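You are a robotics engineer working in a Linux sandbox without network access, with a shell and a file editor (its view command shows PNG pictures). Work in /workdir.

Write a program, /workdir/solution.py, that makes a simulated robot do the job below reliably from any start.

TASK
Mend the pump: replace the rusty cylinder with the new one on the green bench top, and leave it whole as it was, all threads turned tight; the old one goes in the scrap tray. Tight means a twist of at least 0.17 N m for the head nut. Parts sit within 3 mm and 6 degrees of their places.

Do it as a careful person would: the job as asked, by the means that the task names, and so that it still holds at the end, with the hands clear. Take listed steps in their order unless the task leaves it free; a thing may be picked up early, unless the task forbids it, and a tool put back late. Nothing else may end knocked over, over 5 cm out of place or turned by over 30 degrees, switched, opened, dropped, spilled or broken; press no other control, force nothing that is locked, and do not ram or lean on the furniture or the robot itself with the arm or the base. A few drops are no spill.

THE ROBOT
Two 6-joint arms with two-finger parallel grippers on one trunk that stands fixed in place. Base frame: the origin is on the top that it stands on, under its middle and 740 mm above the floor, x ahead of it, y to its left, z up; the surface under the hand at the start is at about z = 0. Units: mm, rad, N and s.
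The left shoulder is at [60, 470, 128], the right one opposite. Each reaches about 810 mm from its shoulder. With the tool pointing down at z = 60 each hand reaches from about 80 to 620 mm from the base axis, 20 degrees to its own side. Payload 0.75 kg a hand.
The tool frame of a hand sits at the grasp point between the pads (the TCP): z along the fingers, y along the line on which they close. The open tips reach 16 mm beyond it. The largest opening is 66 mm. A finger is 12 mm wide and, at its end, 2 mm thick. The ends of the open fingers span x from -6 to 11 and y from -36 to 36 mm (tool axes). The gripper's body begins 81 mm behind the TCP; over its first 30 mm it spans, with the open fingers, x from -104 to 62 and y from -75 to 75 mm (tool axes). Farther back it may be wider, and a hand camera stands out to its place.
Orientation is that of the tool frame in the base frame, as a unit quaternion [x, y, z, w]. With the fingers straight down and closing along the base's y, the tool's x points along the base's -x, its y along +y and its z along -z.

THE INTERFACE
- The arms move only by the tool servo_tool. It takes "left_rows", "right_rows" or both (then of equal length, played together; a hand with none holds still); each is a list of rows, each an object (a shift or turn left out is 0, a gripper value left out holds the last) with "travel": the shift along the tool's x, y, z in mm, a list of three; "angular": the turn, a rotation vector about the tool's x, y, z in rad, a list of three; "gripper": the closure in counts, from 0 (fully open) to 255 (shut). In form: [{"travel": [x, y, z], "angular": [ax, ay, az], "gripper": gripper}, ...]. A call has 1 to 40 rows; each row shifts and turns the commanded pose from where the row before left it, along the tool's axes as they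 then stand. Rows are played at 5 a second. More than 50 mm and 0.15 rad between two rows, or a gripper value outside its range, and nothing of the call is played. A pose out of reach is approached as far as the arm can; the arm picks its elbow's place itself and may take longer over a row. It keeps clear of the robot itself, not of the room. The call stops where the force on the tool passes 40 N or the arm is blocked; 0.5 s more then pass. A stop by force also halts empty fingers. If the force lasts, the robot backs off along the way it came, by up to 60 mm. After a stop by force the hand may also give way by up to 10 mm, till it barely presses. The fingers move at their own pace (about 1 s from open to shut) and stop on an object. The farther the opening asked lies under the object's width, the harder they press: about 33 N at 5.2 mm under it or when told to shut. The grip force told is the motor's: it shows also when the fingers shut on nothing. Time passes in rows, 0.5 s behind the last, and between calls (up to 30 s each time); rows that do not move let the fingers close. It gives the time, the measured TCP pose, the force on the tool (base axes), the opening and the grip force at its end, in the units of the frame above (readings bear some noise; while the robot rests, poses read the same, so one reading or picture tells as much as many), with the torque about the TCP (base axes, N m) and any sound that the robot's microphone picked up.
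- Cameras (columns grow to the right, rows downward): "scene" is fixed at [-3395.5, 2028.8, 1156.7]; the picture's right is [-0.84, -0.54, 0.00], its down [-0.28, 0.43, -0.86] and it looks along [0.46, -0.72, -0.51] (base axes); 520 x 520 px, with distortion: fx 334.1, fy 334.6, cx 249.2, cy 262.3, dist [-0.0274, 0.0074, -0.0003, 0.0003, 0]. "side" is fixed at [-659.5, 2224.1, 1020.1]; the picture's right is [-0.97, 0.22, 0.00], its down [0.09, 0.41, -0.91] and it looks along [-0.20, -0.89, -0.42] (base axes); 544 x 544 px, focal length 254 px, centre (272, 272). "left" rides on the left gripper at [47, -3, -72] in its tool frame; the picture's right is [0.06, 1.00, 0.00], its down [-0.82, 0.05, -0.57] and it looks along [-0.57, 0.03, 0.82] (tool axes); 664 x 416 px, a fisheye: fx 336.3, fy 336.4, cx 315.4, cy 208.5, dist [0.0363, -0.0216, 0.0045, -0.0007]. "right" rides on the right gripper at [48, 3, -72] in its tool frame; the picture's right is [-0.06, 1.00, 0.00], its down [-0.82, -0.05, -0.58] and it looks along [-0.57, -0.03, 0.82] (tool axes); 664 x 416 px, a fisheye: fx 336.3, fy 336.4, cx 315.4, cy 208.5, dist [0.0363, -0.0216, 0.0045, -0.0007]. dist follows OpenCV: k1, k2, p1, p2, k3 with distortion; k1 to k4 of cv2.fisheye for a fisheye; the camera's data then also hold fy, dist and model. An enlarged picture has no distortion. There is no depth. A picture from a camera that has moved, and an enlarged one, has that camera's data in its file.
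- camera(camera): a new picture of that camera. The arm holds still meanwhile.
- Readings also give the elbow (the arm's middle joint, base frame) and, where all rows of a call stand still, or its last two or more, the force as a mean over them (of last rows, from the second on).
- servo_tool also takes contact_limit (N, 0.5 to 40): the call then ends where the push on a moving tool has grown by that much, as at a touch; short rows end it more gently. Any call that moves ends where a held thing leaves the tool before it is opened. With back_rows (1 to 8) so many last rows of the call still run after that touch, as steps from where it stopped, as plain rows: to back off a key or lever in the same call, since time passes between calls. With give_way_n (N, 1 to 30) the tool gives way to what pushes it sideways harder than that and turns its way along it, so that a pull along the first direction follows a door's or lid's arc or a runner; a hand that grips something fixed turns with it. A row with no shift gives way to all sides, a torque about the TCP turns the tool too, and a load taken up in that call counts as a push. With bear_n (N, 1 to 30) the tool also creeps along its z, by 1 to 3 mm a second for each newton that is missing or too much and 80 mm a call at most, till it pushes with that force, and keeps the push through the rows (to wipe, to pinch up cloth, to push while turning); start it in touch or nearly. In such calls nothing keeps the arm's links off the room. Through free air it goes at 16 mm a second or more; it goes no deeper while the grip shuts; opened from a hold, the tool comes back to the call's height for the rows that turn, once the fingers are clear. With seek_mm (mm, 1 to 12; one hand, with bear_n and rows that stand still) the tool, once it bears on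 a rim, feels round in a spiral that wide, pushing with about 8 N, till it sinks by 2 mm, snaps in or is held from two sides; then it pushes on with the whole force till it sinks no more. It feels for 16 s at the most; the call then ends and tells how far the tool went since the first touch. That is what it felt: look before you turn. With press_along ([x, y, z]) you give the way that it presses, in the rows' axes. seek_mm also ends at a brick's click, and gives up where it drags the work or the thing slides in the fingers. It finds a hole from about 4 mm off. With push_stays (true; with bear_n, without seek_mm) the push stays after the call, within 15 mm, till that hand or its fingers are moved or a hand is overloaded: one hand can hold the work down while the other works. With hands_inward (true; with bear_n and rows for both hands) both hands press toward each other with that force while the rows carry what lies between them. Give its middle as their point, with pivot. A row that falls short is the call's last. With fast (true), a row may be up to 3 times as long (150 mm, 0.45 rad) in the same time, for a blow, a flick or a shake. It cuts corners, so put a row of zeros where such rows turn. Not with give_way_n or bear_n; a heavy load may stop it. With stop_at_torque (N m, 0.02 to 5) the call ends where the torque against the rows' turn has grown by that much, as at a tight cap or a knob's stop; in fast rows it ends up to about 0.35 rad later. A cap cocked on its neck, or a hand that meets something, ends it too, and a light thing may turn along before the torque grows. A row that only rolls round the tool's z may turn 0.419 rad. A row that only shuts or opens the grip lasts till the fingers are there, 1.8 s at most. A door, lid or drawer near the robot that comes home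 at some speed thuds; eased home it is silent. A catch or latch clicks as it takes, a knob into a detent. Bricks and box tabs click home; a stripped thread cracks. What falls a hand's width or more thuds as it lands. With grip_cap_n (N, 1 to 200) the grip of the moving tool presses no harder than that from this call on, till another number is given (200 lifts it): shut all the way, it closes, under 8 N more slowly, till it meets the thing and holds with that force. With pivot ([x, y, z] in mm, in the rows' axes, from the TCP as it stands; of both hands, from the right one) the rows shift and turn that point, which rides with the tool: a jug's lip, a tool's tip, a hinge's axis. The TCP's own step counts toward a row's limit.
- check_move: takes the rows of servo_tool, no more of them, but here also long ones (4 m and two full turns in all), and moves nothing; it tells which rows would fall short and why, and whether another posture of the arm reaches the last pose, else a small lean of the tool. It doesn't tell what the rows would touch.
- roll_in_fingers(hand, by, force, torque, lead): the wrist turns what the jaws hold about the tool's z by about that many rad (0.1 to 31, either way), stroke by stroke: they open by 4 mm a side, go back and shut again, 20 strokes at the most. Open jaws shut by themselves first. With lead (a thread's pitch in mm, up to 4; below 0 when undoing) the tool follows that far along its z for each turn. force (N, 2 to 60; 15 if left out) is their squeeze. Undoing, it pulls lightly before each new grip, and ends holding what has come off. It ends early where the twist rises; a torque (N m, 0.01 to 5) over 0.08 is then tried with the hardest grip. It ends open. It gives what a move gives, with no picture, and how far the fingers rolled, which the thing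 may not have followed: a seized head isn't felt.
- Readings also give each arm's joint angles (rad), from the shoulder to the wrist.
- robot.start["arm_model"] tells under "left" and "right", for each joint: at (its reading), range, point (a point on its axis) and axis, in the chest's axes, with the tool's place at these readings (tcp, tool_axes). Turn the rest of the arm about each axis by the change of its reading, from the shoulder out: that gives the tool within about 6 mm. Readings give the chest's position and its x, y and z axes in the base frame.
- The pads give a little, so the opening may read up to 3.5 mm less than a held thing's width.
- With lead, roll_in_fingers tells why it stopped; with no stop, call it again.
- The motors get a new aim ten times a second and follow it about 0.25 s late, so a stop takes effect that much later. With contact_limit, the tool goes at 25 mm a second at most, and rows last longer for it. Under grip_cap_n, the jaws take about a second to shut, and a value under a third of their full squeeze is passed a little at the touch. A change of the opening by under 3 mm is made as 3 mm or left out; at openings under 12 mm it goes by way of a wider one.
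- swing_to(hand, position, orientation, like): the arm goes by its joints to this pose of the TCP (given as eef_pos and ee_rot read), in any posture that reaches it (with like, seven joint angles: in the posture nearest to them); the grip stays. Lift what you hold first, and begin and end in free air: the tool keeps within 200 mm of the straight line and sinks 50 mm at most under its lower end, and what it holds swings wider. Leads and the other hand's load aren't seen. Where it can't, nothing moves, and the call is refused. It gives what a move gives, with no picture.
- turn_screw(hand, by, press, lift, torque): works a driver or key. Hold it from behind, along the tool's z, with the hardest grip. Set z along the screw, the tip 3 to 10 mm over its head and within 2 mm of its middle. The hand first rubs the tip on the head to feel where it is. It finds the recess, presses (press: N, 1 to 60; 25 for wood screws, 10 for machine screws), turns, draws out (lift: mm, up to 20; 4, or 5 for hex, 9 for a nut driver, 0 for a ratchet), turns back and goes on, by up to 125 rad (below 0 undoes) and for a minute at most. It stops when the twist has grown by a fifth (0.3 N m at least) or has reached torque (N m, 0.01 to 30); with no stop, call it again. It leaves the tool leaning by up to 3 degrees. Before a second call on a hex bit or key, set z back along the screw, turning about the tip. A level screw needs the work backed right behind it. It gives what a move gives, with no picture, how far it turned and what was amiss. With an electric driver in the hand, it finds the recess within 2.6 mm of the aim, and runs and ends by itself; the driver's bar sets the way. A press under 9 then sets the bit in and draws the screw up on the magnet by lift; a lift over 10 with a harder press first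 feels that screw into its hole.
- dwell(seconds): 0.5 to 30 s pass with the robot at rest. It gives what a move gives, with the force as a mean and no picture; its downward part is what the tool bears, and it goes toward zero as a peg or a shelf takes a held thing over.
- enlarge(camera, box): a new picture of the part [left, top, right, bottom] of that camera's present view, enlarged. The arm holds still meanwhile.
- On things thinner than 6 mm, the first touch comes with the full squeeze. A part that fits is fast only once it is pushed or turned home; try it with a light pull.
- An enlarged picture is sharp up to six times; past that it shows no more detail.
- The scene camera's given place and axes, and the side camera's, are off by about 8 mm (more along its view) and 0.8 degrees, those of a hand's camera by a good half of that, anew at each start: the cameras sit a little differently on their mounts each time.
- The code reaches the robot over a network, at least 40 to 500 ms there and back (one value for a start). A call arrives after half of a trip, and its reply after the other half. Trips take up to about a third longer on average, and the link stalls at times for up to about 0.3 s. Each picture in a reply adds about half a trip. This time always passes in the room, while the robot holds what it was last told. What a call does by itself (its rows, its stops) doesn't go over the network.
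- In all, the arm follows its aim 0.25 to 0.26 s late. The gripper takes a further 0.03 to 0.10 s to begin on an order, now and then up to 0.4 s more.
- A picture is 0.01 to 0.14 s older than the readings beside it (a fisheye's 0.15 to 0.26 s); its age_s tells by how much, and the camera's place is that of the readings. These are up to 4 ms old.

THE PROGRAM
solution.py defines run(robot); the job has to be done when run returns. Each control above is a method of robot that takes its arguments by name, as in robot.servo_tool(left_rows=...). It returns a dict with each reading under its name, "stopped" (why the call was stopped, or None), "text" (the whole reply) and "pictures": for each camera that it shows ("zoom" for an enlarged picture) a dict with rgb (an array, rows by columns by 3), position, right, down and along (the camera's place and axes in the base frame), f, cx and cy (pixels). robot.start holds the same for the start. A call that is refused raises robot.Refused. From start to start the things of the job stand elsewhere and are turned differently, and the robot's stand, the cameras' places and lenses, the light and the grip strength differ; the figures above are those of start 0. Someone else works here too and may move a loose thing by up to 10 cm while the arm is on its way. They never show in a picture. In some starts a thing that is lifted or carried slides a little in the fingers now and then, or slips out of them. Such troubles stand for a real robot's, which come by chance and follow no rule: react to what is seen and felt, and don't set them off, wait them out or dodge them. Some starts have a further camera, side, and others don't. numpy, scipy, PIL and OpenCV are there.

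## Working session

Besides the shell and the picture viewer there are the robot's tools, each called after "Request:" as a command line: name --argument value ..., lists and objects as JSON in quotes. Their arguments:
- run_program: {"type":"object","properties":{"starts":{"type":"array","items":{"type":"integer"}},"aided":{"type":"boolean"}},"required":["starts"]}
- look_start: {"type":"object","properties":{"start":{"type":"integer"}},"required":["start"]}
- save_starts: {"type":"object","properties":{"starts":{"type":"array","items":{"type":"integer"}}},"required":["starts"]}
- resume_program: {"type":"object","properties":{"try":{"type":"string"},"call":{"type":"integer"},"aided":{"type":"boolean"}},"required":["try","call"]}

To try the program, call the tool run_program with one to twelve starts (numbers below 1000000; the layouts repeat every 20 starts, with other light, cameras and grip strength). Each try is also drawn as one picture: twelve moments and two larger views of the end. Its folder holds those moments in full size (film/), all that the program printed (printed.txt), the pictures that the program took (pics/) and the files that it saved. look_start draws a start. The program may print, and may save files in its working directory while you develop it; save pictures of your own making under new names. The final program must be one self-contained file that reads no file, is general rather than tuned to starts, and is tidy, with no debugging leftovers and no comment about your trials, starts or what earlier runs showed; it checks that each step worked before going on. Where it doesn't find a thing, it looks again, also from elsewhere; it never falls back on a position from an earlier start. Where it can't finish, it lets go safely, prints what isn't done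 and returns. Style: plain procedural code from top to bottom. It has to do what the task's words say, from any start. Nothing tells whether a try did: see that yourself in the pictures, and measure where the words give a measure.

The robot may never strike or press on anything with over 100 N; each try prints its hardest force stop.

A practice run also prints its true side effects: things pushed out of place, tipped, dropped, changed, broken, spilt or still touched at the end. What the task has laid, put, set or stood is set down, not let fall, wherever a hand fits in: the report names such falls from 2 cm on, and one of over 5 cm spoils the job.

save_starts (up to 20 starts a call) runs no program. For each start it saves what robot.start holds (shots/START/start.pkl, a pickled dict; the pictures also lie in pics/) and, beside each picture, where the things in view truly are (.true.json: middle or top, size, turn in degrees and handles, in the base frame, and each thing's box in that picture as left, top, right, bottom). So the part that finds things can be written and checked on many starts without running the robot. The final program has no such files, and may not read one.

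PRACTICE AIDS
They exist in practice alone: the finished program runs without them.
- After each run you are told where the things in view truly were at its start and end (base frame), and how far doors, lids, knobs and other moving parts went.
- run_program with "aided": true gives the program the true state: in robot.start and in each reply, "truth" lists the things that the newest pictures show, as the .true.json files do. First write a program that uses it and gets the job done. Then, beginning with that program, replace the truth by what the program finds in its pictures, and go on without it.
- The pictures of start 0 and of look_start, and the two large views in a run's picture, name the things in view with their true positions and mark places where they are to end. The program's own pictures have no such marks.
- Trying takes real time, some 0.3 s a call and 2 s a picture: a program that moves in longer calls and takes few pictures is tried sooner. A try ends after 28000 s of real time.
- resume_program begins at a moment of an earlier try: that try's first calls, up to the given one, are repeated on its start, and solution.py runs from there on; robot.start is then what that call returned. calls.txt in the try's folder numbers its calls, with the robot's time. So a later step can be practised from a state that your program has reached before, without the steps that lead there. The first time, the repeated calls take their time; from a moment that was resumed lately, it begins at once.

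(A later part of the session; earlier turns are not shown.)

```bash
cd /workdir && cat src/c_vision.py src/d_arm.py
```

```text
# ---------------------------------------------------------------- seeing

def project(picture, points):
    """Pixels of points that are given in the camera's axes."""
    x, y, z = np.moveaxis(points, -1, 0)
    if picture.get("model") == "fisheye":
        radius = np.hypot(x, y) + 1e-9
        angle = np.arctan2(radius, z)
        scale = angle * np.polyval([*picture["dist"][::-1], 1], np.minimum(angle, 1.6) ** 2) / radius
    else:
        scale = 1 / np.maximum(z, 1e-3)
    return np.stack([picture["cx"] + picture["f"] * scale * x,
                     picture["cy"] + picture.get("fy", picture["f"]) * scale * y], -1)


def in_view(picture, pixels):
    height, width = picture["rgb"].shape[:2]
    return (pixels > 3).all(-1) & (pixels[..., 0] < width - 4) & (pixels[..., 1] < height - 4)


def sample(image, pixels):
    flat = np.clip(pixels, -9, 9999).astype(np.float32).reshape(len(pixels), -1, 2)
    values = cv2.remap(image, flat[..., 0], flat[..., 1], cv2.INTER_CUBIC, borderMode=cv2.BORDER_REPLICATE)
    return values.reshape(*pixels.shape[:-1], -1)


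def hidden(points, eye, things):
    """Which points have a solid between them and the eye."""
    covered = np.zeros(len(points), bool)
    for other in things:
        back = inv(other["pose"])
        local = carry(back, points)
        towards = carry(back, eye) - local
        for planes in other["solids"]:
            room = -0.3 - planes[:, 3] - local @ planes[:, :3].T
            rate = towards @ planes[:, :3].T
            rate[np.abs(rate) < 1e-9] = 1e-9
            reach = room / rate
            covered |= np.where(rate < 0, reach, 0).max(1) < np.where(rate > 0, reach, 1).min(1).clip(max=1)
    return covered


def carry_edges(pose, edges):
    return np.c_[carry(pose, edges[:, :3]), edges[:, 3:] @ pose[:3, :3].T]


def outline(shape, eye):
    """A thing's edges and the outlines of its rods, as points and tangents in the outer frame."""
    parts = [shape["edges"]]
    eye = carry(inv(shape["pose"]), eye)
    for start, end, radius, count in shape["rods"]:
        axis = line(start, end, count)
        across = np.cross(axis[0, 3:], eye - start)
        towards = np.cross(across, axis[0, 3:])
        near = min(radius / norm(across), 1)
        for side in (-1, 1):
            offset = radius * (near * towards + side * np.sqrt(1 - near ** 2) * across) / norm(across)
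            parts.append(axis + np.r_[offset, 0, 0, 0])
    return carry_edges(shape["pose"], np.vstack(parts))


def visible_edges(picture, shapes, screens):
    eye = picture["eye"][:3, 3]
    edges = np.vstack([outline(shape, eye) for shape in shapes])
    edges = edges[in_view(picture, project(picture, carry(inv(picture["eye"]), edges[:, :3])))]
    return edges[~hidden(edges[:, :3], eye, screens)]


def edge_pixels(picture, points, tangents):
    pixels = project(picture, points)
    along = project(picture, points + 0.1 * tangents) - pixels
    return pixels, along / (norm(along, axis=-1, keepdims=True) + 1e-9)


def nearest_edges(picture, pixels, along, reach):
    """How far across each expected edge the picture has one, and whether it has."""
    if "smooth" not in picture:
        picture["smooth"] = cv2.GaussianBlur(picture["rgb"].astype(np.float32), (0, 0), 0.6)
    across = along @ [[0, 1], [-1, 0]]
    steps = span(reach + 1.5, 0.5)
    probes = pixels[:, None] + steps[:, None] * across[:, None]
    profile = sum(sample(picture["smooth"], probes + k * along[:, None]) for k in (-1.5, 0, 1.5)) / 3
    slope = norm(profile[:, 2:] - profile[:, :-2], axis=2) / np.sqrt(3)
    before, peak, after, steps = slope[:, :-2], slope[:, 1:-1], slope[:, 2:], steps[2:-2]
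    merit = np.sqrt(peak) * np.exp(-0.5 * (steps / (0.6 * reach)) ** 2)
    merit *= (peak >= before) & (peak > after) & (peak > 3.5)
    best = np.arange(len(pixels)), merit.argmax(1)
    fine = 0.25 * (before - after)[best] / np.minimum((before - 2 * peak + after)[best], -1e-6)
    return across, steps[best[1]] + fine, merit[best] > 0


def edge_misses(picture, edges, pivot, step, reach):
    """For edges in the pivot's axes: how far off they show after a step, whether they show, and what a step does."""
    to_camera = inv(picture["eye"]) @ pivot
    view = to_camera @ nudge(step)
    pixels, along = edge_pixels(picture, carry(view, edges[:, :3]), edges[:, 3:] @ view[:3, :3].T)
    across, miss, found = nearest_edges(picture, pixels, along, reach)
    probes = project(picture, carry(np.array([to_camera @ nudge(step + d) for d in np.eye(6) * 1e-4]), edges[:, :3]))
    return miss, found & in_view(picture, pixels), ((probes - pixels) * across).sum(2).T / 1e-4


def fit(pictures, shapes, screens, pivot, doubt, start=np.zeros(6), reaches=(5, 4, 3, 2, 2)):
    """Move shapes as one until their edges lie on those of the pictures.

    The step is taken in the pivot's axes, and doubt is how large each of its six parts is expected to be. Gives the
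    motion, and the share and number of edge points that then agree.
    """
    step = np.array(start, float)
    motion = pivot @ nudge(step) @ inv(pivot)
    moved = [{**shape, "pose": motion @ shape["pose"]} for shape in shapes]
    views = []
    for picture in pictures:
        others = [other for other in (*screens, *picture["hand"]) if not any(other is shape for shape in shapes)]
        edges = visible_edges(picture, moved, others + (moved if screens else []))
        if len(edges) >= 8:
            views.append((picture, carry_edges(inv(motion @ pivot), edges)))
    if not views:
        return {"motion": motion, "share": 0.0, "count": 0}
    weights = np.diag(1 / np.square(doubt))
    for reach in reaches:
        miss, found, slopes = map(np.concatenate, zip(*(edge_misses(*view, pivot, step, reach) for view in views)))
        change = np.zeros(6)
        for _ in range(4):
            trust = found / (1 + ((miss - slopes @ change) / (reach / 4)) ** 2) / 0.8 ** 2
            change = np.linalg.solve(slopes.T * trust @ slopes + weights,
                                     slopes.T * trust @ miss - weights @ (step - start))
        step += change
        agree = found & (np.abs(miss - slopes @ change) < 0.8)
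    return {"motion": pivot @ nudge(step) @ inv(pivot), "share": agree.mean(), "count": agree.sum()}


def edge_directions(picture, blur):
    """For each pixel the doubled angle of its edge, as a vector that is the longer the clearer the edge."""
    if ("directions", blur) not in picture:
        image = cv2.GaussianBlur(picture["rgb"].astype(np.float32), (0, 0), 0.8)
        right, down = cv2.Sobel(image, -1, 1, 0) / 8, cv2.Sobel(image, -1, 0, 1) / 8
        doubled = np.dstack([(down ** 2 - right ** 2).mean(2), (-2 * right * down).mean(2)])
        doubled /= norm(doubled, axis=2, keepdims=True) + 25
        picture["directions", blur] = cv2.GaussianBlur(doubled, (0, 0), blur) * picture["open"][..., None]
    return picture["directions", blur]


def likely_steps(picture, edges, pivot, steps, count, blur=1.5):
    """Of many steps in the pivot's axes, the few distinct ones that lay the edges best on the picture's."""
    points, tangents = np.hsplit(carry_edges(inv(pivot), edges), 2)
    to_camera = inv(picture["eye"]) @ pivot
    directions = edge_directions(picture, blur)
    scores, marks = [], []
    for part in np.array_split(steps, 1 + len(steps) * len(edges) // 300000):
        turns = (to_camera[:3, :3] @ Rotation.from_rotvec(part[:, 3:]).as_matrix()).transpose(0, 2, 1)
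        pixels, along = edge_pixels(picture, points @ turns + carry(to_camera, part[:, :3])[:, None], tangents @ turns)
        seen = in_view(picture, pixels)
        column, row = np.moveaxis(np.rint(pixels * seen[..., None]).astype(int), -1, 0)
        x, y = np.moveaxis(along, -1, 0)
        found = directions[row, column]
        scores.append((seen * (found[..., 0] * (x * x - y * y) + found[..., 1] * 2 * x * y)).sum(1))
        marks.append(pixels[:, ::max(1, len(edges) // 5)])
    scores, marks, best = np.concatenate(scores), np.concatenate(marks), []
    for _ in range(count):
        index = scores.argmax()
        best.append(steps[index])
        scores[norm(marks - marks[index], axis=2).max(1) < 4 * blur] = -np.inf
    return best


def search(pictures, shapes, screens, pivot, doubt, steps, count=3, blur=1.5):
    """The best fit that starts from one of the steps that are most likely in the first picture."""
    edges = visible_edges(pictures[0], shapes, [*screens, *pictures[0]["hand"], *(shapes if screens else [])])
    starts = likely_steps(pictures[0], edges, pivot, steps, count, blur) if len(edges) else steps[:1] * 0
    return max((fit(pictures, shapes, screens, pivot, doubt, start) for start in starts), key=lambda f: f["count"])


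def open_pixels(picture, opening, mount):
    """Which pixels the fingers leave free."""
    height, width = picture["rgb"].shape[:2]
    column, row = np.meshgrid(np.arange(0, width, 4) + 1.5, np.arange(0, height, 4) + 1.5)
    rays = pixel_rays(picture, np.c_[column.ravel(), row.ravel()])
    covered = hidden(rays * 200, np.zeros(3), [finger_shape(opening, inv(mount))]).reshape(column.shape)
    return cv2.resize((~covered).astype(np.uint8), (width, height), interpolation=cv2.INTER_NEAREST)


def pixel_rays(picture, pixels):
    flat = (pixels - [picture["cx"], picture["cy"]]) / [picture["f"], picture.get("fy", picture["f"])]
    radius = norm(flat, axis=-1, keepdims=True) + 1e-9
    angle = np.arctan(radius)
    if picture.get("model") == "fisheye":
        for _ in range(8):
            angle = radius / np.polyval([*picture["dist"][::-1], 1], angle ** 2)
    return np.concatenate([np.sin(angle) * flat / radius, np.cos(angle)], -1)


# ---------------------------------------------------------------- the arms

JOINTS = [0, 1, 3, 4, 5, 6]
FRICTION = np.array([3, 17, 8, 3, 4.5, 4.5]) * 1e-3
CALIBRATION_DOUBT = np.array([300, 300, 2, 0.003, 0.003, 0.5, 1e-4, 0.04, 0.04, 0.05, 0.05, 0.05, 0.012, 0.012])


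def new_arm(robot, name, scene, bench):
    """What is known of an arm: its chain, readings, aim, friction and calibration, and the world that it works in."""
    model, picture = robot.start["arm_model"][name], robot.start["pictures"][name]
    axes = np.array(model["axis"])[JOINTS]
    tool = pose_of(model["tcp"], Rotation.from_matrix(np.transpose(model["tool_axes"])).as_rotvec())
    chest = pose_of(robot.start["chest position"])
    view = Rotation.from_matrix(np.transpose([picture["right"], picture["down"], picture["along"]]))
    hand = pose_of(robot.start[name + "_eef_pos"], Rotation.from_quat(robot.start[name + "_ee_rot"]).as_rotvec())
    arm = {"robot": robot, "name": name, "side": 1 if name == "left" else -1, "tool": chest @ tool,
           "axes": axes / norm(axes, axis=1, keepdims=True), "points": carry(chest, np.array(model["point"])[JOINTS]),
           "zero": np.array(model["at"])[JOINTS], "range": np.array(model["range"])[JOINTS],
           "mount": inv(hand) @ pose_of(picture["position"], view.as_rotvec()),
           "calibration": np.zeros(len(CALIBRATION_DOUBT)), "sightings": [], "local": None, "load": None,
           "friction": FRICTION.copy(), "aim doubt": np.full(6, 0.004), "scene": scene, "bench": bench}
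    note_readings(arm, robot.start)
    arm["aim"] = arm["joints"]
    return arm


def note_readings(arm, reply):
    name = arm["name"]
    arm["joints"], arm["opening"] = np.array(reply[name + "_joint angles"])[JOINTS], reply[name + "_grip_width"]
    arm["reply"] = reply


def chain(arm, joints):
    """The tool's pose in the base frame, and each joint's axis and a point on it."""
    pose, axes, points = np.eye(4), np.empty((6, 3)), np.empty((6, 3))
    for k, (axis, point, angle) in enumerate(zip(arm["axes"], arm["points"], joints - arm["zero"])):
        axes[k], points[k] = pose[:3, :3] @ axis, carry(pose, point)
        turn = pose_of(turn=axis * angle)
        turn[:3, 3] = point - turn[:3, :3] @ point
        pose = pose @ turn
    return pose @ arm["tool"], axes, points


def jacobian(pose, axes, points):
    return np.vstack([np.cross(axes, pose[:3, 3] - points).T, axes.T])


def solve_chain(arm, pose, joints):
    for _ in range(40):
        links = chain(arm, joints)
        miss = gap(links[0], pose)
        if norm(miss[:3]) < 0.01 and norm(miss[3:]) < 1e-4:
            return joints
        change = np.linalg.solve(jacobian(*links), miss)
        joints = joints + change / max(1, np.abs(change).max() / 0.3)
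    return None


def joint_errors(arm, joints, calibration):
    """By how much the joints truly differ from their readings: an offset each, and sag at shoulder and elbow."""
    points = chain(arm, joints)[2][:, :2]
    levers = np.array([norm(points[4] - points[1]) / 400 - 1, norm(points[4] - points[2]) / 290 - 1])
    return calibration[6:12] + np.r_[0, calibration[12:] * levers, 0, 0, 0]


def true_joints(arm, joints):
    errors = joint_errors(arm, joints, arm["calibration"])
    if arm["local"]:
        seen_at, rest = arm["local"]
        errors = errors + rest * np.exp(-np.sum((joints - seen_at)[:5] ** 2) / 0.4 ** 2)
    return joints + errors


def tool_pose(arm):
    return nudge(arm["calibration"][:6]) @ chain(arm, true_joints(arm, arm["joints"]))[0]


def joints_for(arm, pose, near):
    """The readings at which the tool truly has this pose, or None if it is out of reach."""
    true = solve_chain(arm, inv(nudge(arm["calibration"][:6])) @ pose, true_joints(arm, near))
    if true is None:
        return None
    joints = true = (true + np.pi) % (2 * np.pi) - np.pi
    for _ in range(3):
        joints = joints + true - true_joints(arm, joints)
    inside = (joints > arm["range"][:, 0] + 0.03) & (joints < arm["range"][:, 1] - 0.03)
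    return joints if inside.all() else None


def calibrate(arm, pose):
    """Take in that the tool has been seen at this pose."""
    arm["sightings"].append((arm["joints"], pose))
    if len(arm["sightings"]) > 24:
        joints = np.array([joints for joints, _ in arm["sightings"]])
        nearest = (norm(joints[:, None] - joints, axis=2) + np.tri(len(joints)) * 9).min(1)
        del arm["sightings"][nearest.argmin()]
    scale = np.array([1, 1, 1, 300, 300, 300]) / 0.7
    for _ in range(3):
        calibration = arm["calibration"]
        base = nudge(calibration[:6])
        rows, misses = [np.diag(1 / CALIBRATION_DOUBT)], [-calibration / CALIBRATION_DOUBT]
        for joints, seen in arm["sightings"]:
            errors = joint_errors(arm, joints, calibration)
            tool, axes, points = chain(arm, joints + errors)
            tool = base @ tool
            by_joint = jacobian(tool, axes @ base[:3, :3].T, carry(base, points))
            by_turn = jacobian(tool, np.eye(3), base[:3, 3])
            levers = joint_errors(arm, joints, np.r_[np.zeros(12), 1, 1])[1:3]
            miss = gap(tool, seen) * scale
            trust = (1 + (norm(miss) / 4) ** 2) ** -0.5 if len(arm["sightings"]) > 6 else 1
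            rows.append(np.c_[np.eye(6, 3), by_turn, by_joint, by_joint[:, 1:3] * levers] * scale[:, None] * trust)
            misses.append(miss * trust)
        arm["calibration"] = calibration + np.linalg.lstsq(np.vstack(rows), np.concatenate(misses))[0]
    expected = arm["joints"] + joint_errors(arm, arm["joints"], arm["calibration"])
    true = solve_chain(arm, inv(nudge(arm["calibration"][:6])) @ pose, expected)
    arm["local"] = None if true is None else (arm["joints"], true - expected)


def send(arm, rows, **options):
    """Play rows; a stop, or a load that has left the fingers, is a setback."""
    for first in range(0, len(rows), 40):
        reply = arm["robot"].servo_tool(**{arm["name"] + "_rows": rows[first:first + 40]}, **options)
        note_readings(arm, reply)
        stop = reply["stopped"] or ("out of reach" in reply["text"] and "a pose is out of reach")
        if stop:
            arm["aim"], arm["aim doubt"] = arm["joints"], 2 * FRICTION
        load = arm["load"]
        if load and ("left the tool" in str(stop) or arm["opening"] < arm["held at"] / 2):
            arm["load"], load["pose"] = None, tool_pose(arm) @ arm["grip"]
            lose(load)
            raise Setback(f"the {load['kind']} slipped out of the fingers")
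        if stop:
            raise Setback(stop)


def rows_through(arm, aims, most=(49, 0.148)):
    """Rows that take the arm from its present aim through these joint aims."""
    rows, poses = [], [chain(arm, aim)[0] for aim in [arm["aim"], *aims]]
    for start, end in zip(poses, poses[1:]):
        step = gap(start, end)
        parts = int(max(norm(step[:3]) / most[0], norm(step[3:]) / most[1])) + 1
        for part in range(parts):
            back = stepped(start, step * part / parts)[:3, :3].T
            rows.append({"travel": list(back @ step[:3] / parts), "angular": list(back @ step[3:] / parts)})
    return rows


def joint_path(arm, poses, pace, start=None):
    """Joint readings along straight lines through the poses, or None if a part of them is out of reach."""
    path = [arm["joints"] if start is None else start]
    here = nudge(arm["calibration"][:6]) @ chain(arm, true_joints(arm, path[0]))[0]
    for pose in poses:
        step = gap(here, pose)
        count = int(max(norm(step[:3]) / pace, norm(step[3:]) / min(0.13, pace / 150))) + 1
        for part in range(1, count + 1):
            path.append(joints_for(arm, stepped(here, step * part / count), path[-1]))
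            if path[-1] is None or np.abs(path[-1] - path[-2]).max() > 0.5:
                return None
        here = pose
    return path


def follow(arm, path, free=True, opening=None):
    """Run along a joint path, leading each joint by its friction, and let the joints rest at its end."""
    at, way, aims = path[0], np.zeros(6), []
    for joints in path[1:]:
        moving = np.abs(joints - at) > 0.0006
        way = np.where(moving, np.sign(joints - at), way)
        if not aims:
            aims.append(at + way * arm["friction"])
        at = np.where(moving, joints, at)
        aims.append(at + way * arm["friction"])
    rows = rows_through(arm, [*aims, aims[-1], at])
    if opening is not None:
        rows[0]["gripper"] = counts(opening)
    arm["aim"] = at
    send(arm, rows)
    if free:
        learn_friction(arm, way, arm["joints"] - at, np.abs(at - path[0]))


def learn_friction(arm, way, overshoot, distance):
    """Share a free move's error between the aim, which is not read back, and the joints' friction."""
    stuck = (np.abs(overshoot + way * distance) < 0.0012) & (distance < 0.004)
    way = way * ~stuck
    doubt = arm["aim doubt"] ** 2 + (0.01 * norm(distance[:3])) ** 2 + 0.0008 ** 2
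    gain = np.abs(way) * doubt / (doubt + (0.001 + 0.1 * FRICTION) ** 2)
    arm["aim"] = arm["aim"] + gain * overshoot
    arm["aim doubt"] = np.sqrt(doubt * (1 - gain))
    arm["friction"] = np.clip(arm["friction"] - 0.3 * (1 - gain) * way * overshoot, FRICTION / 3, FRICTION * 2)


def move(arm, *poses, pace=30, free=True, opening=None):
    path = joint_path(arm, poses, pace)
    if path is None:
        raise Setback(f"the {arm['name']} hand cannot reach {poses[-1][:3, 3].round()}")
    follow(arm, path, free, opening)


def settle(arm, pose, within=0.6):
    for _ in range(3):
        miss = gap(tool_pose(arm), pose)
        if norm(miss[:2]) < within and abs(miss[2]) < 1.5 * within and norm(miss[3:]) < 0.008:
            break
        move(arm, pose, pace=5)


def counts(opening):
    return float(np.clip(255 * (1 - opening / 66), 0, 255))


def set_fingers(arm, opening):
    send(arm, [{"gripper": counts(opening)}, {}])
```

```bash
cd /workdir && cat src/e_look.py src/f_survey.py
```

```text
# ---------------------------------------------------------------- looking

HAND_DOUBT = np.array([1.2, 1.2, 1.2, 0.005, 0.005, 0.005])


def snapshot(arm):
    """A new picture, with the camera's pose as the readings give it and with what the hand holds."""
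    picture = arm["robot"].camera(camera=arm["name"])["pictures"][arm["name"]]
    picture["open"] = open_pixels(picture, arm["opening"], arm["mount"])
    DEV["arm"] = arm  # DEV
    place_eye(arm, picture)
    return picture


def place_eye(arm, picture):
    tool = tool_pose(arm)
    picture["eye"] = tool @ arm["mount"]
    picture["hand"] = [finger_shape(arm["opening"], tool)]
    if arm["load"]:
        arm["load"]["pose"] = tool @ arm["grip"]
        picture["hand"].append(arm["load"])


def find_mount(arm, picture):
    """Correct the camera's place on the hand by where it sees the open fingers."""
    picture = {**picture, "eye": arm["mount"], "hand": [], "open": np.ones(picture["rgb"].shape[:2])}
    fingers = finger_shape(arm["opening"], np.eye(4))
    steps = grid(span(10, 1), span(10, 1), span(10, 1), 0, 0, 0)
    found = search([picture], [fingers], [], arm["mount"], [5, 5, 5, 0.008, 0.008, 0.008], steps, blur=2)
    if found["share"] > 0.7:
        arm["mount"] = inv(found["motion"]) @ arm["mount"]
    return found["share"] > 0.7


def landmarks(scene):
    return [shape for shape in scene.values() if shape["state"] == "fixed"]


def look(arm, wide=False):
    """A new picture; where it shows enough of the pump, that tells the hand's true pose."""
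    picture = snapshot(arm)
    marks, screens, eye = landmarks(arm["scene"]), present(arm["scene"]), picture["eye"]
    if wide:
        steps = grid(0, 0, 0, span(0.1, 0.007), span(0.1, 0.007), span(0.075, 0.025))
        eye = inv(search([picture], marks, screens, eye, HAND_DOUBT * 10, steps, 5, 2)["motion"]) @ eye
    found = fit([{**picture, "eye": eye}], marks, screens, eye, HAND_DOUBT * (4 if wide else 1))
    if found["share"] < 0.7 and not wide:
        steps = grid(span(6, 2), span(6, 2), 0, span(0.03, 0.006), span(0.03, 0.006), 0)
        other = search([picture], marks, screens, eye, HAND_DOUBT * 2, steps)
        found = other if other["count"] > 1.15 * found["count"] else found
    before = tool_pose(arm)  # DEV
    if found["share"] > 0.6 and found["count"] > 50:
        calibrate(arm, inv(found["motion"]) @ eye @ inv(arm["mount"]))
        place_eye(arm, picture)
    trace("locate", arm, picture, f"{found['share']:.2f} {found['count']} {mm(gap(before, tool_pose(arm)))}")  # DEV
    return picture


def find_pump(arm, picture):
    """Search the whole picture for the pump and tie the arm's frame to it."""
    marks, above = landmarks(arm["scene"]), np.array([0, 0, 1e4])
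    tops = np.vstack([outline(shape, above) for shape in marks])
    tops = tops[(tops[:, 2] > NUT_Z - 1) & ~hidden(tops[:, :3], above, marks)][::3]
    steps = grid(span(140, 4) + 190, span(200, 4), 0, 0, 0, span(0.18, 0.06))
    tilts = grid(0, 0, span(12, 6), span(0.1, 0.02), span(0.1, 0.02), span(0.03, 0.03))
    head, tries = pose_of((0, arm["side"] * HEAD_Y, NUT_Z)), []
    for step in likely_steps(picture, tops, np.eye(4), steps, 6, 2.5):
        eye = inv(nudge(step)) @ picture["eye"]
        view = {**picture, "eye": eye, "hand": [finger_shape(arm["opening"], eye @ inv(arm["mount"]))]}
        view["eye"] = inv(search([view], marks, marks, head, HAND_DOUBT * 10, tilts, 3, 2.5)["motion"]) @ eye
        found = fit([view], marks, marks, head, HAND_DOUBT * 10)
        tries.append({**found, "eye": inv(found["motion"]) @ view["eye"]})
    best = max(tries, key=lambda found: found["count"])
    trace("find pump", arm, {**picture, "eye": best["eye"]}, f"{best['share']:.2f} {best['count']}")  # DEV
    if best["share"] < 0.6 or best["count"] < 150:
        return False
    calibrate(arm, best["eye"] @ inv(arm["mount"]))
    return True


def agrees(found, shape):
    return found["share"] > (0.45 if shape["kind"] == "nut" else 0.55) and found["count"] >= 20


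def spot(pictures, scene, shape):
    """Fit a thing that lies near where it is thought to be, and keep its pose if the pictures bear it out."""
    tilt = 0.004 if tilt_of(shape["pose"]) < 0.03 else 0.04
    found = search(pictures, [shape], present(scene), pose_of(shape["pose"][:3, 3]), [3, 3, 1.5, tilt, tilt, 0.03],
                   grid(span(6, 1), span(6, 1), 0, 0, 0, 0))
    before = shape["pose"]  # DEV
    if agrees(found, shape):
        shape["pose"] = found["motion"] @ shape["pose"]
    trace("spot", DEV["arm"], pictures[-1], f"{found['share']:.2f} {found['count']} {shape['kind']} {mm(gap(before, shape['pose']))} at {shape['pose'][:3, 3].round(1)}")  # DEV
    return agrees(found, shape)


def confirm(arm, shape):
    """Look whether a thing is where it is thought to be."""
    if not spot([look(arm)], arm["scene"], shape):
        lose(shape)
        raise Setback(f"the {shape['kind']} is not where it was")


def check_grip(arm, pictures=None):
    """Fit the held part in pictures of either hand, and note how it lies in the fingers."""
    pictures = pictures or [look(arm)]
    load, tool = arm["load"], tool_pose(arm)
    load["pose"] = tool @ arm["grip"]
    tips = tool @ pose_of((0, 0, TIP))
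    doubt = [2, 0.7, 1.5, 0.06 if load["kind"] == "pipe" else 0.01, 0.015 if load["kind"] == "nut" else 0.04, 0.01]
    doubt = np.multiply(doubt, len(pictures))
    screens = [*present(arm["scene"]), finger_shape(arm["opening"], tool)]
    found = fit(pictures, [load], screens, tips, doubt)
    if found["share"] < 0.7:
        steps = grid(span(12, 1), 0, span(10, 1), 0, span(0.3, 0.05), 0)
        other = search(pictures, [load], screens, tips, doubt, steps, 5)
        found = other if other["count"] > 1.15 * found["count"] else found
    before = arm["grip"]  # DEV
    if agrees(found, load):
        load["pose"] = found["motion"] @ load["pose"]
        arm["grip"] = inv(tool) @ load["pose"]
    trace("grip", DEV["arm"], pictures[-1], f"{found['share']:.2f} {found['count']} {load['kind']} {mm(gap(before, arm['grip']))} at {load['pose'][:3, 3].round(1)} {np.degrees(tilt_of(load['pose'])):.1f}", [load])  # DEV
    truth(pictures[-1], load)  # DEV


# ---------------------------------------------------------------- the bench

CELL = 5
CELLS = np.stack(np.meshgrid(span(380, CELL) + 60, span(680, CELL), 0, indexing="ij"), -1)[:, :, 0]
HAND_BODY = np.array([(0, -45, -100, 36), (0, 45, -100, 36), (45, 0, -82, 20), (-78, 0, -110, 32), (-40, 0, -125, 32),
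                      (0, 0, -150, 42), (0, 0, -205, 45)])


def colours(picture, points):
    """The colours at which points show; black where they do not."""
    pixels = project(picture, carry(inv(picture["eye"]), points))
    seen = in_view(picture, pixels)
    column, row = np.moveaxis(np.rint(pixels * seen[..., None]).astype(int), -1, 0)
    seen = seen & (picture["open"][row, column] > 0)
    return cv2.medianBlur(picture["rgb"], 5)[row, column] * seen[..., None].astype(float)


def map_bench(bench, scene, pictures):
    """Note for each cell the distance to whatever is neither the bare green top nor a known thing."""
    known = bench.setdefault("known", np.zeros(CELLS.shape[:2], bool))
    for picture in pictures:
        red, green, blue = np.moveaxis(colours(picture, CELLS), -1, 0)
        known |= (green > 1.15 * red + 4) & (green > 1.03 * blue) & (green > 25)
    for shape in present(scene):
        known |= gap_to(shape, CELLS + (0, 0, 2)) < 22
    whole = cv2.morphologyEx(known.astype(np.uint8), cv2.MORPH_CLOSE, np.ones((7, 7)))
    bench["free"] = cv2.distanceTransform(np.pad(whole, 1), cv2.DIST_L2, 5)[1:-1, 1:-1] * CELL


def room_at(arm, points, *but):
    """How far points are from all things; what is unknown counts as tall."""
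    free = arm["bench"]["free"]
    cells = np.rint((points[..., :2] - CELLS[0, 0, :2]) / CELL).astype(int).clip(0, np.subtract(free.shape, 1))
    gaps = [gap_to(shape, points) for shape in present(arm["scene"], *but)]
    return np.min([free[cells[..., 0], cells[..., 1]], *gaps], 0)


def hand_balls(opening):
    """The hand as balls in the tool's axes: middles and radii."""
    tip = np.array([(x, y, TIP, 0) for x in (-1.2, 3.7, 8.7) for y in (0, 2.5)])
    root = np.array([(x, y, -45, 0) for x in (-24, 0, 22) for y in (6, 30)])
    finger = np.vstack([*np.linspace(tip, root, 7), (0, 24, -62, 26)]) + (0, opening / 2, 0, 0)
    return np.vstack([finger, finger * (1, -1, 1, 1), HAND_BODY])


def room_for(arm, balls, poses, *but):
    """How much room balls that ride with the tool have at each of its poses."""
    return (room_at(arm, carry(np.array(poses), balls[:, :3]), *but) - balls[:, 3]).min(1)


def see_tray(scene, picture):
    """Look for the red tray; gives whether all of it is in the picture."""
    red, green, blue = np.moveaxis(colours(picture, CELLS + (0, 0, 18)), -1, 0)
    mask = ((red > 1.7 * green + 20) & (red > 1.7 * blue + 20)).astype(np.uint8)
    mask = cv2.morphologyEx(mask, cv2.MORPH_OPEN, np.ones((2, 2)), anchor=(0, 0))
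    for contour in cv2.findContours(mask, cv2.RETR_EXTERNAL, cv2.CHAIN_APPROX_NONE)[0]:
        points = CELLS[contour[:, 0, 1], contour[:, 0, 0], :2].astype(np.float32)
        middle, size, angle = cv2.minAreaRect(points)
        if 105 < max(size) < 145 and 85 < min(size) < 125 and cv2.contourArea(points) > 0.8 * size[0] * size[1]:
            scene["tray"] = tray_shape(upright((*middle, 0), np.radians(angle + 90 * (size[1] > size[0]))))
            say("tray", np.round(middle), np.round(size), round(angle))  # DEV
            return True
    return False


def see_standing(scene, picture, shape, middle=(60, 0), reach=(330, 520)):
    """Search a part of the bench for a part that stands upright."""
    steps = grid(middle[0] + span(reach[0], 3), middle[1] + span(reach[1], 3), 0, 0, 0, 0)
    steps = steps[colours(picture, steps[:, :3] + shape["edges"][:, :3].mean(0)).any(1)]
    others = present(scene, shape)
    best = None
    for step in likely_steps(picture, shape["edges"][::1 + len(shape["edges"]) // 50], np.eye(4), steps, 6):
        guess = {**shape, "pose": nudge(step)}
        found = fit([picture], [guess], others, guess["pose"], [3, 3, 2, 0.004, 0.004, 0.05])
        pose = found["motion"] @ guess["pose"]
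        apart = min(gap_to(other, pose[None, :3, 3] + (0, 0, 5)) for other in others) > 22
        whole = found["count"] > 0.5 * len(shape["edges"])
        if apart and whole and found["share"] > 0.6 and (best is None or found["count"] > best[0]["count"]):
            best = found, pose
    if best:
        shape["pose"] = best[1]
        trace("seen", DEV["arm"], picture, f"{best[0]['share']:.2f} {best[0]['count']} {shape['kind']} {best[1][:3, 3].round(1)}", [shape])  # DEV
    return best is not None


def rustiness(scene, pictures, side):
    """How much redder than green the wall of a head's cylinder shows."""
    wall = post(0, side * HEAD_Y, 27.8, range(CYLINDER_Z + 6, PLATE_Z - 8, 4))
    seen = np.vstack([colours(picture, wall[~hidden(wall, picture["eye"][:3, 3], present(scene))])
                      for picture in pictures])
    seen = seen[seen.any(1)]
    return np.median((seen[:, 0] - seen[:, 1]) / seen.sum(1))


# ---------------------------------------------------------------- getting about

def from_base(arm, pose):
    return nudge(arm["calibration"][:6]) @ pose


def outwards(arm, places):
    """The level way from the shoulder to places."""
    return (places - carry(from_base(arm, np.eye(4)), arm["points"][0])) * (1, 1, 0)


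def from_shoulder(arm, places):
    return norm(outwards(arm, places), axis=-1)


def heading(arm, pose):
    """The yaw of a pose, counted without a jump through all that the wrist can turn to."""
    return (yaw_of(pose) + arm["side"] + np.pi) % (2 * np.pi) - np.pi - arm["side"]


def between(arm, start, end):
    """Evenly spaced poses from one pose to another, turning the way that the wrist can."""
    yaws = heading(arm, start), heading(arm, end)
    first, last = (stepped(pose, np.eye(6)[5] * -yaw) for pose, yaw in zip((start, end), yaws))
    step = gap(first, last)
    count = int(max(norm(step[:3]) / 30, norm(step[3:]) / 0.12, abs(yaws[1] - yaws[0]) / 0.12)) + 1
    return [stepped(stepped(first, step * share), np.eye(6)[5] * np.interp(share, (0, 1), yaws))
            for share in np.linspace(0, 1, count + 1)]


def balls_with(shape, grip, opening):
    """The hand with a part in it."""
    return np.vstack([hand_balls(opening), np.pad(carry(grip, shape["corners"]), ((0, 0), (0, 1)))])


def raised(arm, pose, height):
    """A pose lifted to a height; far out the tool gets so high only if it leans."""
    if height <= pose[2, 3]:
        return pose
    pose = shifted(pose, z=height - pose[2, 3])
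    axis = np.cross(outwards(arm, pose[:3, 3]), (0, 0, 1))
    for lean in (0, 0.15, 0.3, 0.45):
        leaned = stepped(pose, np.r_[0, 0, 0, lean * axis / norm(axis)])
        if joints_for(arm, shifted(leaned, z=15), arm["zero"]) is not None:
            return leaned
    return pose


def route(arm, start, end, balls, *but):
    """Poses that lead up, across and down again, no higher than things are in the way."""
    if norm(end[:2, 3] - start[:2, 3]) < 20 and norm(gap(start, end)[3:]) < 0.2:
        return [end]
    for height in range(110, 300, 15):
        across = between(arm, raised(arm, start, height), raised(arm, end, height))
        if room_for(arm, balls, across, *but).min() > 17:
            break
    return [*across, end]


def reachable(arm, poses):
    """Whether the hand gets through the poses, with its forearm off the things and clear of the robot itself."""
    path = joint_path(arm, poses, 45)
    if path is None:
        return False
    elbow, _, wrist = carry(from_base(arm, np.eye(4)), chain(arm, path[-1])[2][2:5])
    if min(gap_to(shape, np.linspace(elbow, wrist, 8)).min() for shape in present(arm["scene"])) < 45:
        return False
    rows = rows_through(arm, path[::-(len(path) // 12 + 1)][::-1], most=(1e3, 9))
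    return "fall short" not in arm["robot"].check_move(**{arm["name"] + "_rows": rows})["text"]


def travel(arm, pose, pace=35, opening=None):
    balls = balls_with(arm["load"], arm["grip"], arm["opening"]) if arm["load"] else hand_balls(66)
    move(arm, *route(arm, tool_pose(arm), pose, balls), pace=pace, opening=opening)


def stand_by(arm):
    """Take the hand up and out to its own side."""
    pose = from_base(arm, hand_at((230, arm["side"] * 340, 320), -arm["side"] * 0.6))
    if norm(gap(tool_pose(arm), pose)[:3]) > 25:
        travel(arm, pose, pace=45)


def survey(arm):
    """Learn where the camera sits on the hand and the hand against the pump, and picture this side of the bench."""
    side = arm["side"]
    mounted = find_mount(arm, arm["robot"].start["pictures"][arm["name"]])
    for x, y, yaw in ((150, 190, 1.57), (170, 130, 1.2), (220, 200, 1.57), (130, 90, 0)):
        move(arm, hand_at((x, side * y, 325), -side * yaw), pace=45)
        picture = snapshot(arm)
        mounted = mounted or find_mount(arm, picture)
        place_eye(arm, picture)
        if mounted and find_pump(arm, picture):
            break
    else:
        raise Trouble(f"the {arm['name']} hand does not find the pump")
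    pictures = []
    for x, y, z, yaw in ((0, 170, 290, 1.57), (-10, 130, 290, 0.8), (-25, 110, 300, 0)):
        move(arm, hand_at((x, side * y, z), -side * yaw), pace=45)
        pictures.append(look(arm, wide=True))
    for x, y, yaw in ((60, 250, 0), (220, 200, 0), (230, 340, 0.6)):
        move(arm, from_base(arm, hand_at((x, side * y, 320), -side * yaw)), pace=45)
        pictures.append(look(arm))
    return pictures


def look_around(arm, point, distance, count):
    """Pictures of a point from sides that lie as far apart as the hand's reach allows."""
    stand_by(arm["other"])
    aim = pose_of(-carry(arm["mount"], np.array([0, -0.22, 1]) * distance))
    poses = np.vstack([pose_of(point) @ ROUND[::2] @ hand_at((0, 0, 0), 0, lean) @ aim for lean in (-0.15, 0.1, 0.4)])
    poses = poses[room_for(arm, hand_balls(66), poses) > 25]
    eyes = (poses @ arm["mount"])[:, :3, 3]
    blind = np.array([hidden(point[None], eye, present(arm["scene"]))[0] for eye in eyes])
    apart = 400 - 0.1 * norm(poses[:, :3, 3] - tool_pose(arm)[:3, 3], axis=1)
    pictures = []
    while len(pictures) < count and (apart > 30).any():
        index = np.where(apart > 30, apart * (1 - 0.7 * blind), 0).argmax()
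        apart[index] = 0
        if reachable(arm, route(arm, tool_pose(arm), poses[index], hand_balls(66))):
            travel(arm, poses[index], pace=45, opening=66)
            pictures.append(look(arm))
            apart = np.minimum(apart, norm(eyes - eyes[index], axis=1))
    return pictures
```

```bash
cd /workdir && cat src/g_handle.py
```

```text
# ---------------------------------------------------------------- handling parts

PAD_X = 3.5


def pinch(shape, lean=0):
    """The tool's usual pose on a part, in the part's axes; a nut lies on the axis of the wrist."""
    return hand_at((0, 0, shape["pinch"]), 0, lean) @ pose_of((0 if shape["kind"] == "nut" else -PAD_X, 0, -TIP))


def ajar(width):
    return min(width + 22, 66)


def backed(tool, distance):
    return tool @ pose_of((0, 0, -distance))


def with_load(arm, pose):
    return pose @ inv(arm["grip"])


def unsettle(arm):
    arm["aim doubt"] = np.maximum(arm["aim doubt"], 0.008)


def approach(arm, shape, hold):
    """The way from where the hand is to a hold on a part."""
    tool = shape["pose"] @ hold
    return [*route(arm, tool_pose(arm), backed(tool, 80), hand_balls(66)), tool]


def close_in(arm, shape, hold, width):
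    """Bring the open fingers round a part, looking on the way whether it is still there."""
    stand_by(arm["other"])
    for distance in (80, 28):
        travel(arm, backed(shape["pose"] @ hold, distance), opening=ajar(width))
        look(arm) if shape["state"] == "fixed" else confirm(arm, shape)
    target = shape["pose"] @ hold
    move(arm, backed(target, 24), backed(target, 4), pace=8)
    settle(arm, backed(target, 4))
    move(arm, target, pace=3, free=target[2, 3] > 50)
    say("close in", shape["kind"], mm(gap(target, tool_pose(arm))))  # DEV


def grab(arm, shape, width):
    """Shut the fingers on a part, and see that they stop at its width."""
    set_fingers(arm, 0)
    say("grab", shape["kind"], arm["opening"])  # DEV
    if abs(arm["opening"] - width) > (1.3 if shape["kind"] == "gasket" else 2.8):
        set_fingers(arm, ajar(width))
        lose(shape)
        raise Setback(f"the {shape['kind']} is not gripped")
    grip = inv(tool_pose(arm)) @ shape["pose"]
    grip[1, 3] -= middle_of(shape, grip)[1]
    arm["load"], arm["grip"], arm["held at"], shape["state"] = shape, grip, arm["opening"], "held"
    unsettle(arm)


def lift_off(arm):
    """Raise the held part straight up until it is clear of the studs or the bench."""
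    tool, bottom = tool_pose(arm), lowest(arm["load"], tool_pose(arm) @ arm["grip"])
    move(arm, shifted(tool, z=6), pace=2.5)
    move(arm, shifted(tool, z=max(STUD_TOP + 12 - bottom, 12) if bottom > CYLINDER_Z - 10 else 30), pace=6)
    check_grip(arm)


def pick_up(arm, shape, hold, width=None):
    close_in(arm, shape, hold, width or shape["width"])
    grab(arm, shape, width or shape["width"])
    lift_off(arm)


def press_to(arm, pose, beyond, pace=2.5):
    """Lower the load to a pose and aim a little beyond; gives by how much it stays short."""
    target = with_load(arm, pose)
    move(arm, shifted(target, z=-beyond), pace=pace, free=False)
    say("   press", mm(gap(target, tool_pose(arm))), slack(arm))  # DEV
    return (tool_pose(arm) @ arm["grip"])[2, 3] - pose[2, 3]


def let_go(arm):
    """Stop pressing and open the fingers."""
    move(arm, tool_pose(arm), free=False)
    load, arm["load"] = arm["load"], None
    load["pose"], load["state"] = tool_pose(arm) @ arm["grip"], "loose"
    set_fingers(arm, arm["opening"] + 16)
    unsettle(arm)


def draw_back(arm, distance=70):
    move(arm, backed(tool_pose(arm), 30), backed(tool_pose(arm), distance), pace=12)


def free_places(arm, shape, hold, lying=np.eye(4), user=None):
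    """Poses on the bench for a part that is to lie so, the best first: near, with room, and in the user's reach."""
    lying = shifted(lying, *-middle_of(shape, lying)[:2], -lowest(shape, lying))
    radius = norm(carry(lying, shape["corners"])[:, :2], axis=1).max()
    places = CELLS[::3, ::3].reshape(-1, 3)
    places = places[(np.abs(from_shoulder(user or arm, places) - 380) < 160) & (from_shoulder(arm, places) < 600)]
    room = room_at(arm, places + (0, 0, 5), shape) - radius
    places, room = places[room > 22], room[room > 22]
    start = shape["pose"] @ hold
    below = np.min([gap_to(other, np.linspace(start[:3, 3] * (1, 1, 0), places, 6) + (0, 0, 3)).min(0)
                    for other in present(arm["scene"], shape, arm["scene"]["body"])], 0)
    costs = norm((places - start[:3, 3])[:, :2], axis=1) + 0.7 * (radius + 15 - below).clip(0)
    options = []
    for turn in ROUND[::2]:
        poses = np.tile(turn @ lying, (len(places), 1, 1))
        poses[:, :3, 3] += places
        least = np.minimum(room, room_for(arm, hand_balls(66), poses @ hold, shape))
        swing = abs(heading(arm, poses[0] @ hold) - heading(arm, start)) if len(poses) else 0
        options += zip((costs - 8 * least.clip(max=35) + 15 * swing)[least > 12], poses[least > 12])
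    return [pose for _, pose in sorted(options, key=lambda option: option[0])]


def deliverable(arm, shape, hold, pose):
    """Whether the hand can carry a part from where it is to a pose."""
    start, end = shifted(shape["pose"] @ hold, z=30), pose @ hold
    if joints_for(arm, end, arm["joints"]) is None:
        return False
    way = route(arm, start, shifted(end, z=35), balls_with(shape, inv(hold), 66), shape)
    return reachable(arm, [*route(arm, tool_pose(arm), start, hand_balls(66)), *way, end])


def free_place(arm, shape, hold):
    for pose in free_places(arm, shape, hold)[:300]:
        if deliverable(arm, shape, hold, pose):
            return pose
    raise Trouble(f"there is no free place for the {shape['kind']}")


def set_down(arm, pose):
    """Lower the held part from above a pose until it rests there, and leave it."""
    load = arm["load"]
    check_grip(arm)
    move(arm, with_load(arm, shifted(pose, z=7)), pace=6)
    for depth in (2, 5, 8, 12):
        if press_to(arm, pose, depth) + depth > 1.5:
            break
    let_go(arm)
    draw_back(arm)
    confirm(arm, load)


def bring_over(arm, pose, height=35):
    travel(arm, with_load(arm, shifted(pose, z=height)), pace=25)


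def put_on(arm, seat, entry, beyond=3, watch=None):
    """Lower the held part onto its seat; its origin is at the height entry when it meets what guides it."""
    load, above = arm["load"], shifted(seat, z=entry - seat[2, 3])
    for _ in range(4):
        for height in (20, 5):
            move(arm, with_load(arm, shifted(above, z=height)), pace=6)
            check_grip(arm, watch and watch())
        settle(arm, with_load(arm, shifted(above, z=4)), 0.4)
        say("  above", mm(gap(with_load(arm, shifted(above, z=4)), tool_pose(arm))))  # DEV
        press_to(arm, shifted(above, z=-4), 1, pace=1.5)
        check_grip(arm, watch and watch())
        if load["pose"][2, 3] < entry - 1.5 and tilt_of(load["pose"]) < 0.04:
            for push in (beyond, beyond + 5):
                if press_to(arm, seat, push, pace=3) < 2.5:
                    return
        move(arm, shifted(tool_pose(arm), z=max(entry + 8 - (tool_pose(arm) @ arm["grip"])[2, 3], 5)), pace=5)
    raise Setback(f"the {load['kind']} does not go on")


def seated(shape):
    """Whether a part sits in its place on the pump."""
    miss = shape["pose"][:3, 3] - shape["seat"][:3, 3]
    turned = abs(np.sin(yaw_of(shape["pose"]) - yaw_of(shape["seat"]))) > 0.07 and len(shape["twins"]) < len(ROUND)
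    return shape["state"] != "lost" and norm(miss) < 3 and tilt_of(shape["pose"]) < 0.06 and not turned


def leave_seated(arm):
    """Let go of a part on its seat, and look that it stays there."""
    load = arm["load"]
    let_go(arm)
    draw_back(arm)
    load["pose"] = upright(load["seat"][:3, 3], yaw_of(load["pose"]))
    confirm(arm, load)
    truth(LAST[0], load)  # DEV
    if not seated(load):
        raise Setback(f"the {load['kind']} does not sit right")


def face(arm, shape, lean=0):
    """Of an upright part's like poses take one in which the hand gets at it; gives whether there is one."""
    poses, hold, balls = shape["pose"] @ shape["twins"], pinch(shape, lean), hand_balls(ajar(shape["width"]))
    rooms = np.min([room_for(arm, balls, backed(poses @ hold, distance), shape) for distance in (0, 25, 50)], 0)
    for index in np.argsort(-shape["twins"][:, 0, 0] - rooms.clip(max=12)):
        if tilt_of(poses[index]) < 0.12 and rooms[index] > 2:
            if reachable(arm, approach(arm, {**shape, "pose": poses[index]}, hold)):
                shape["pose"] = poses[index]
                return True
    return False
```

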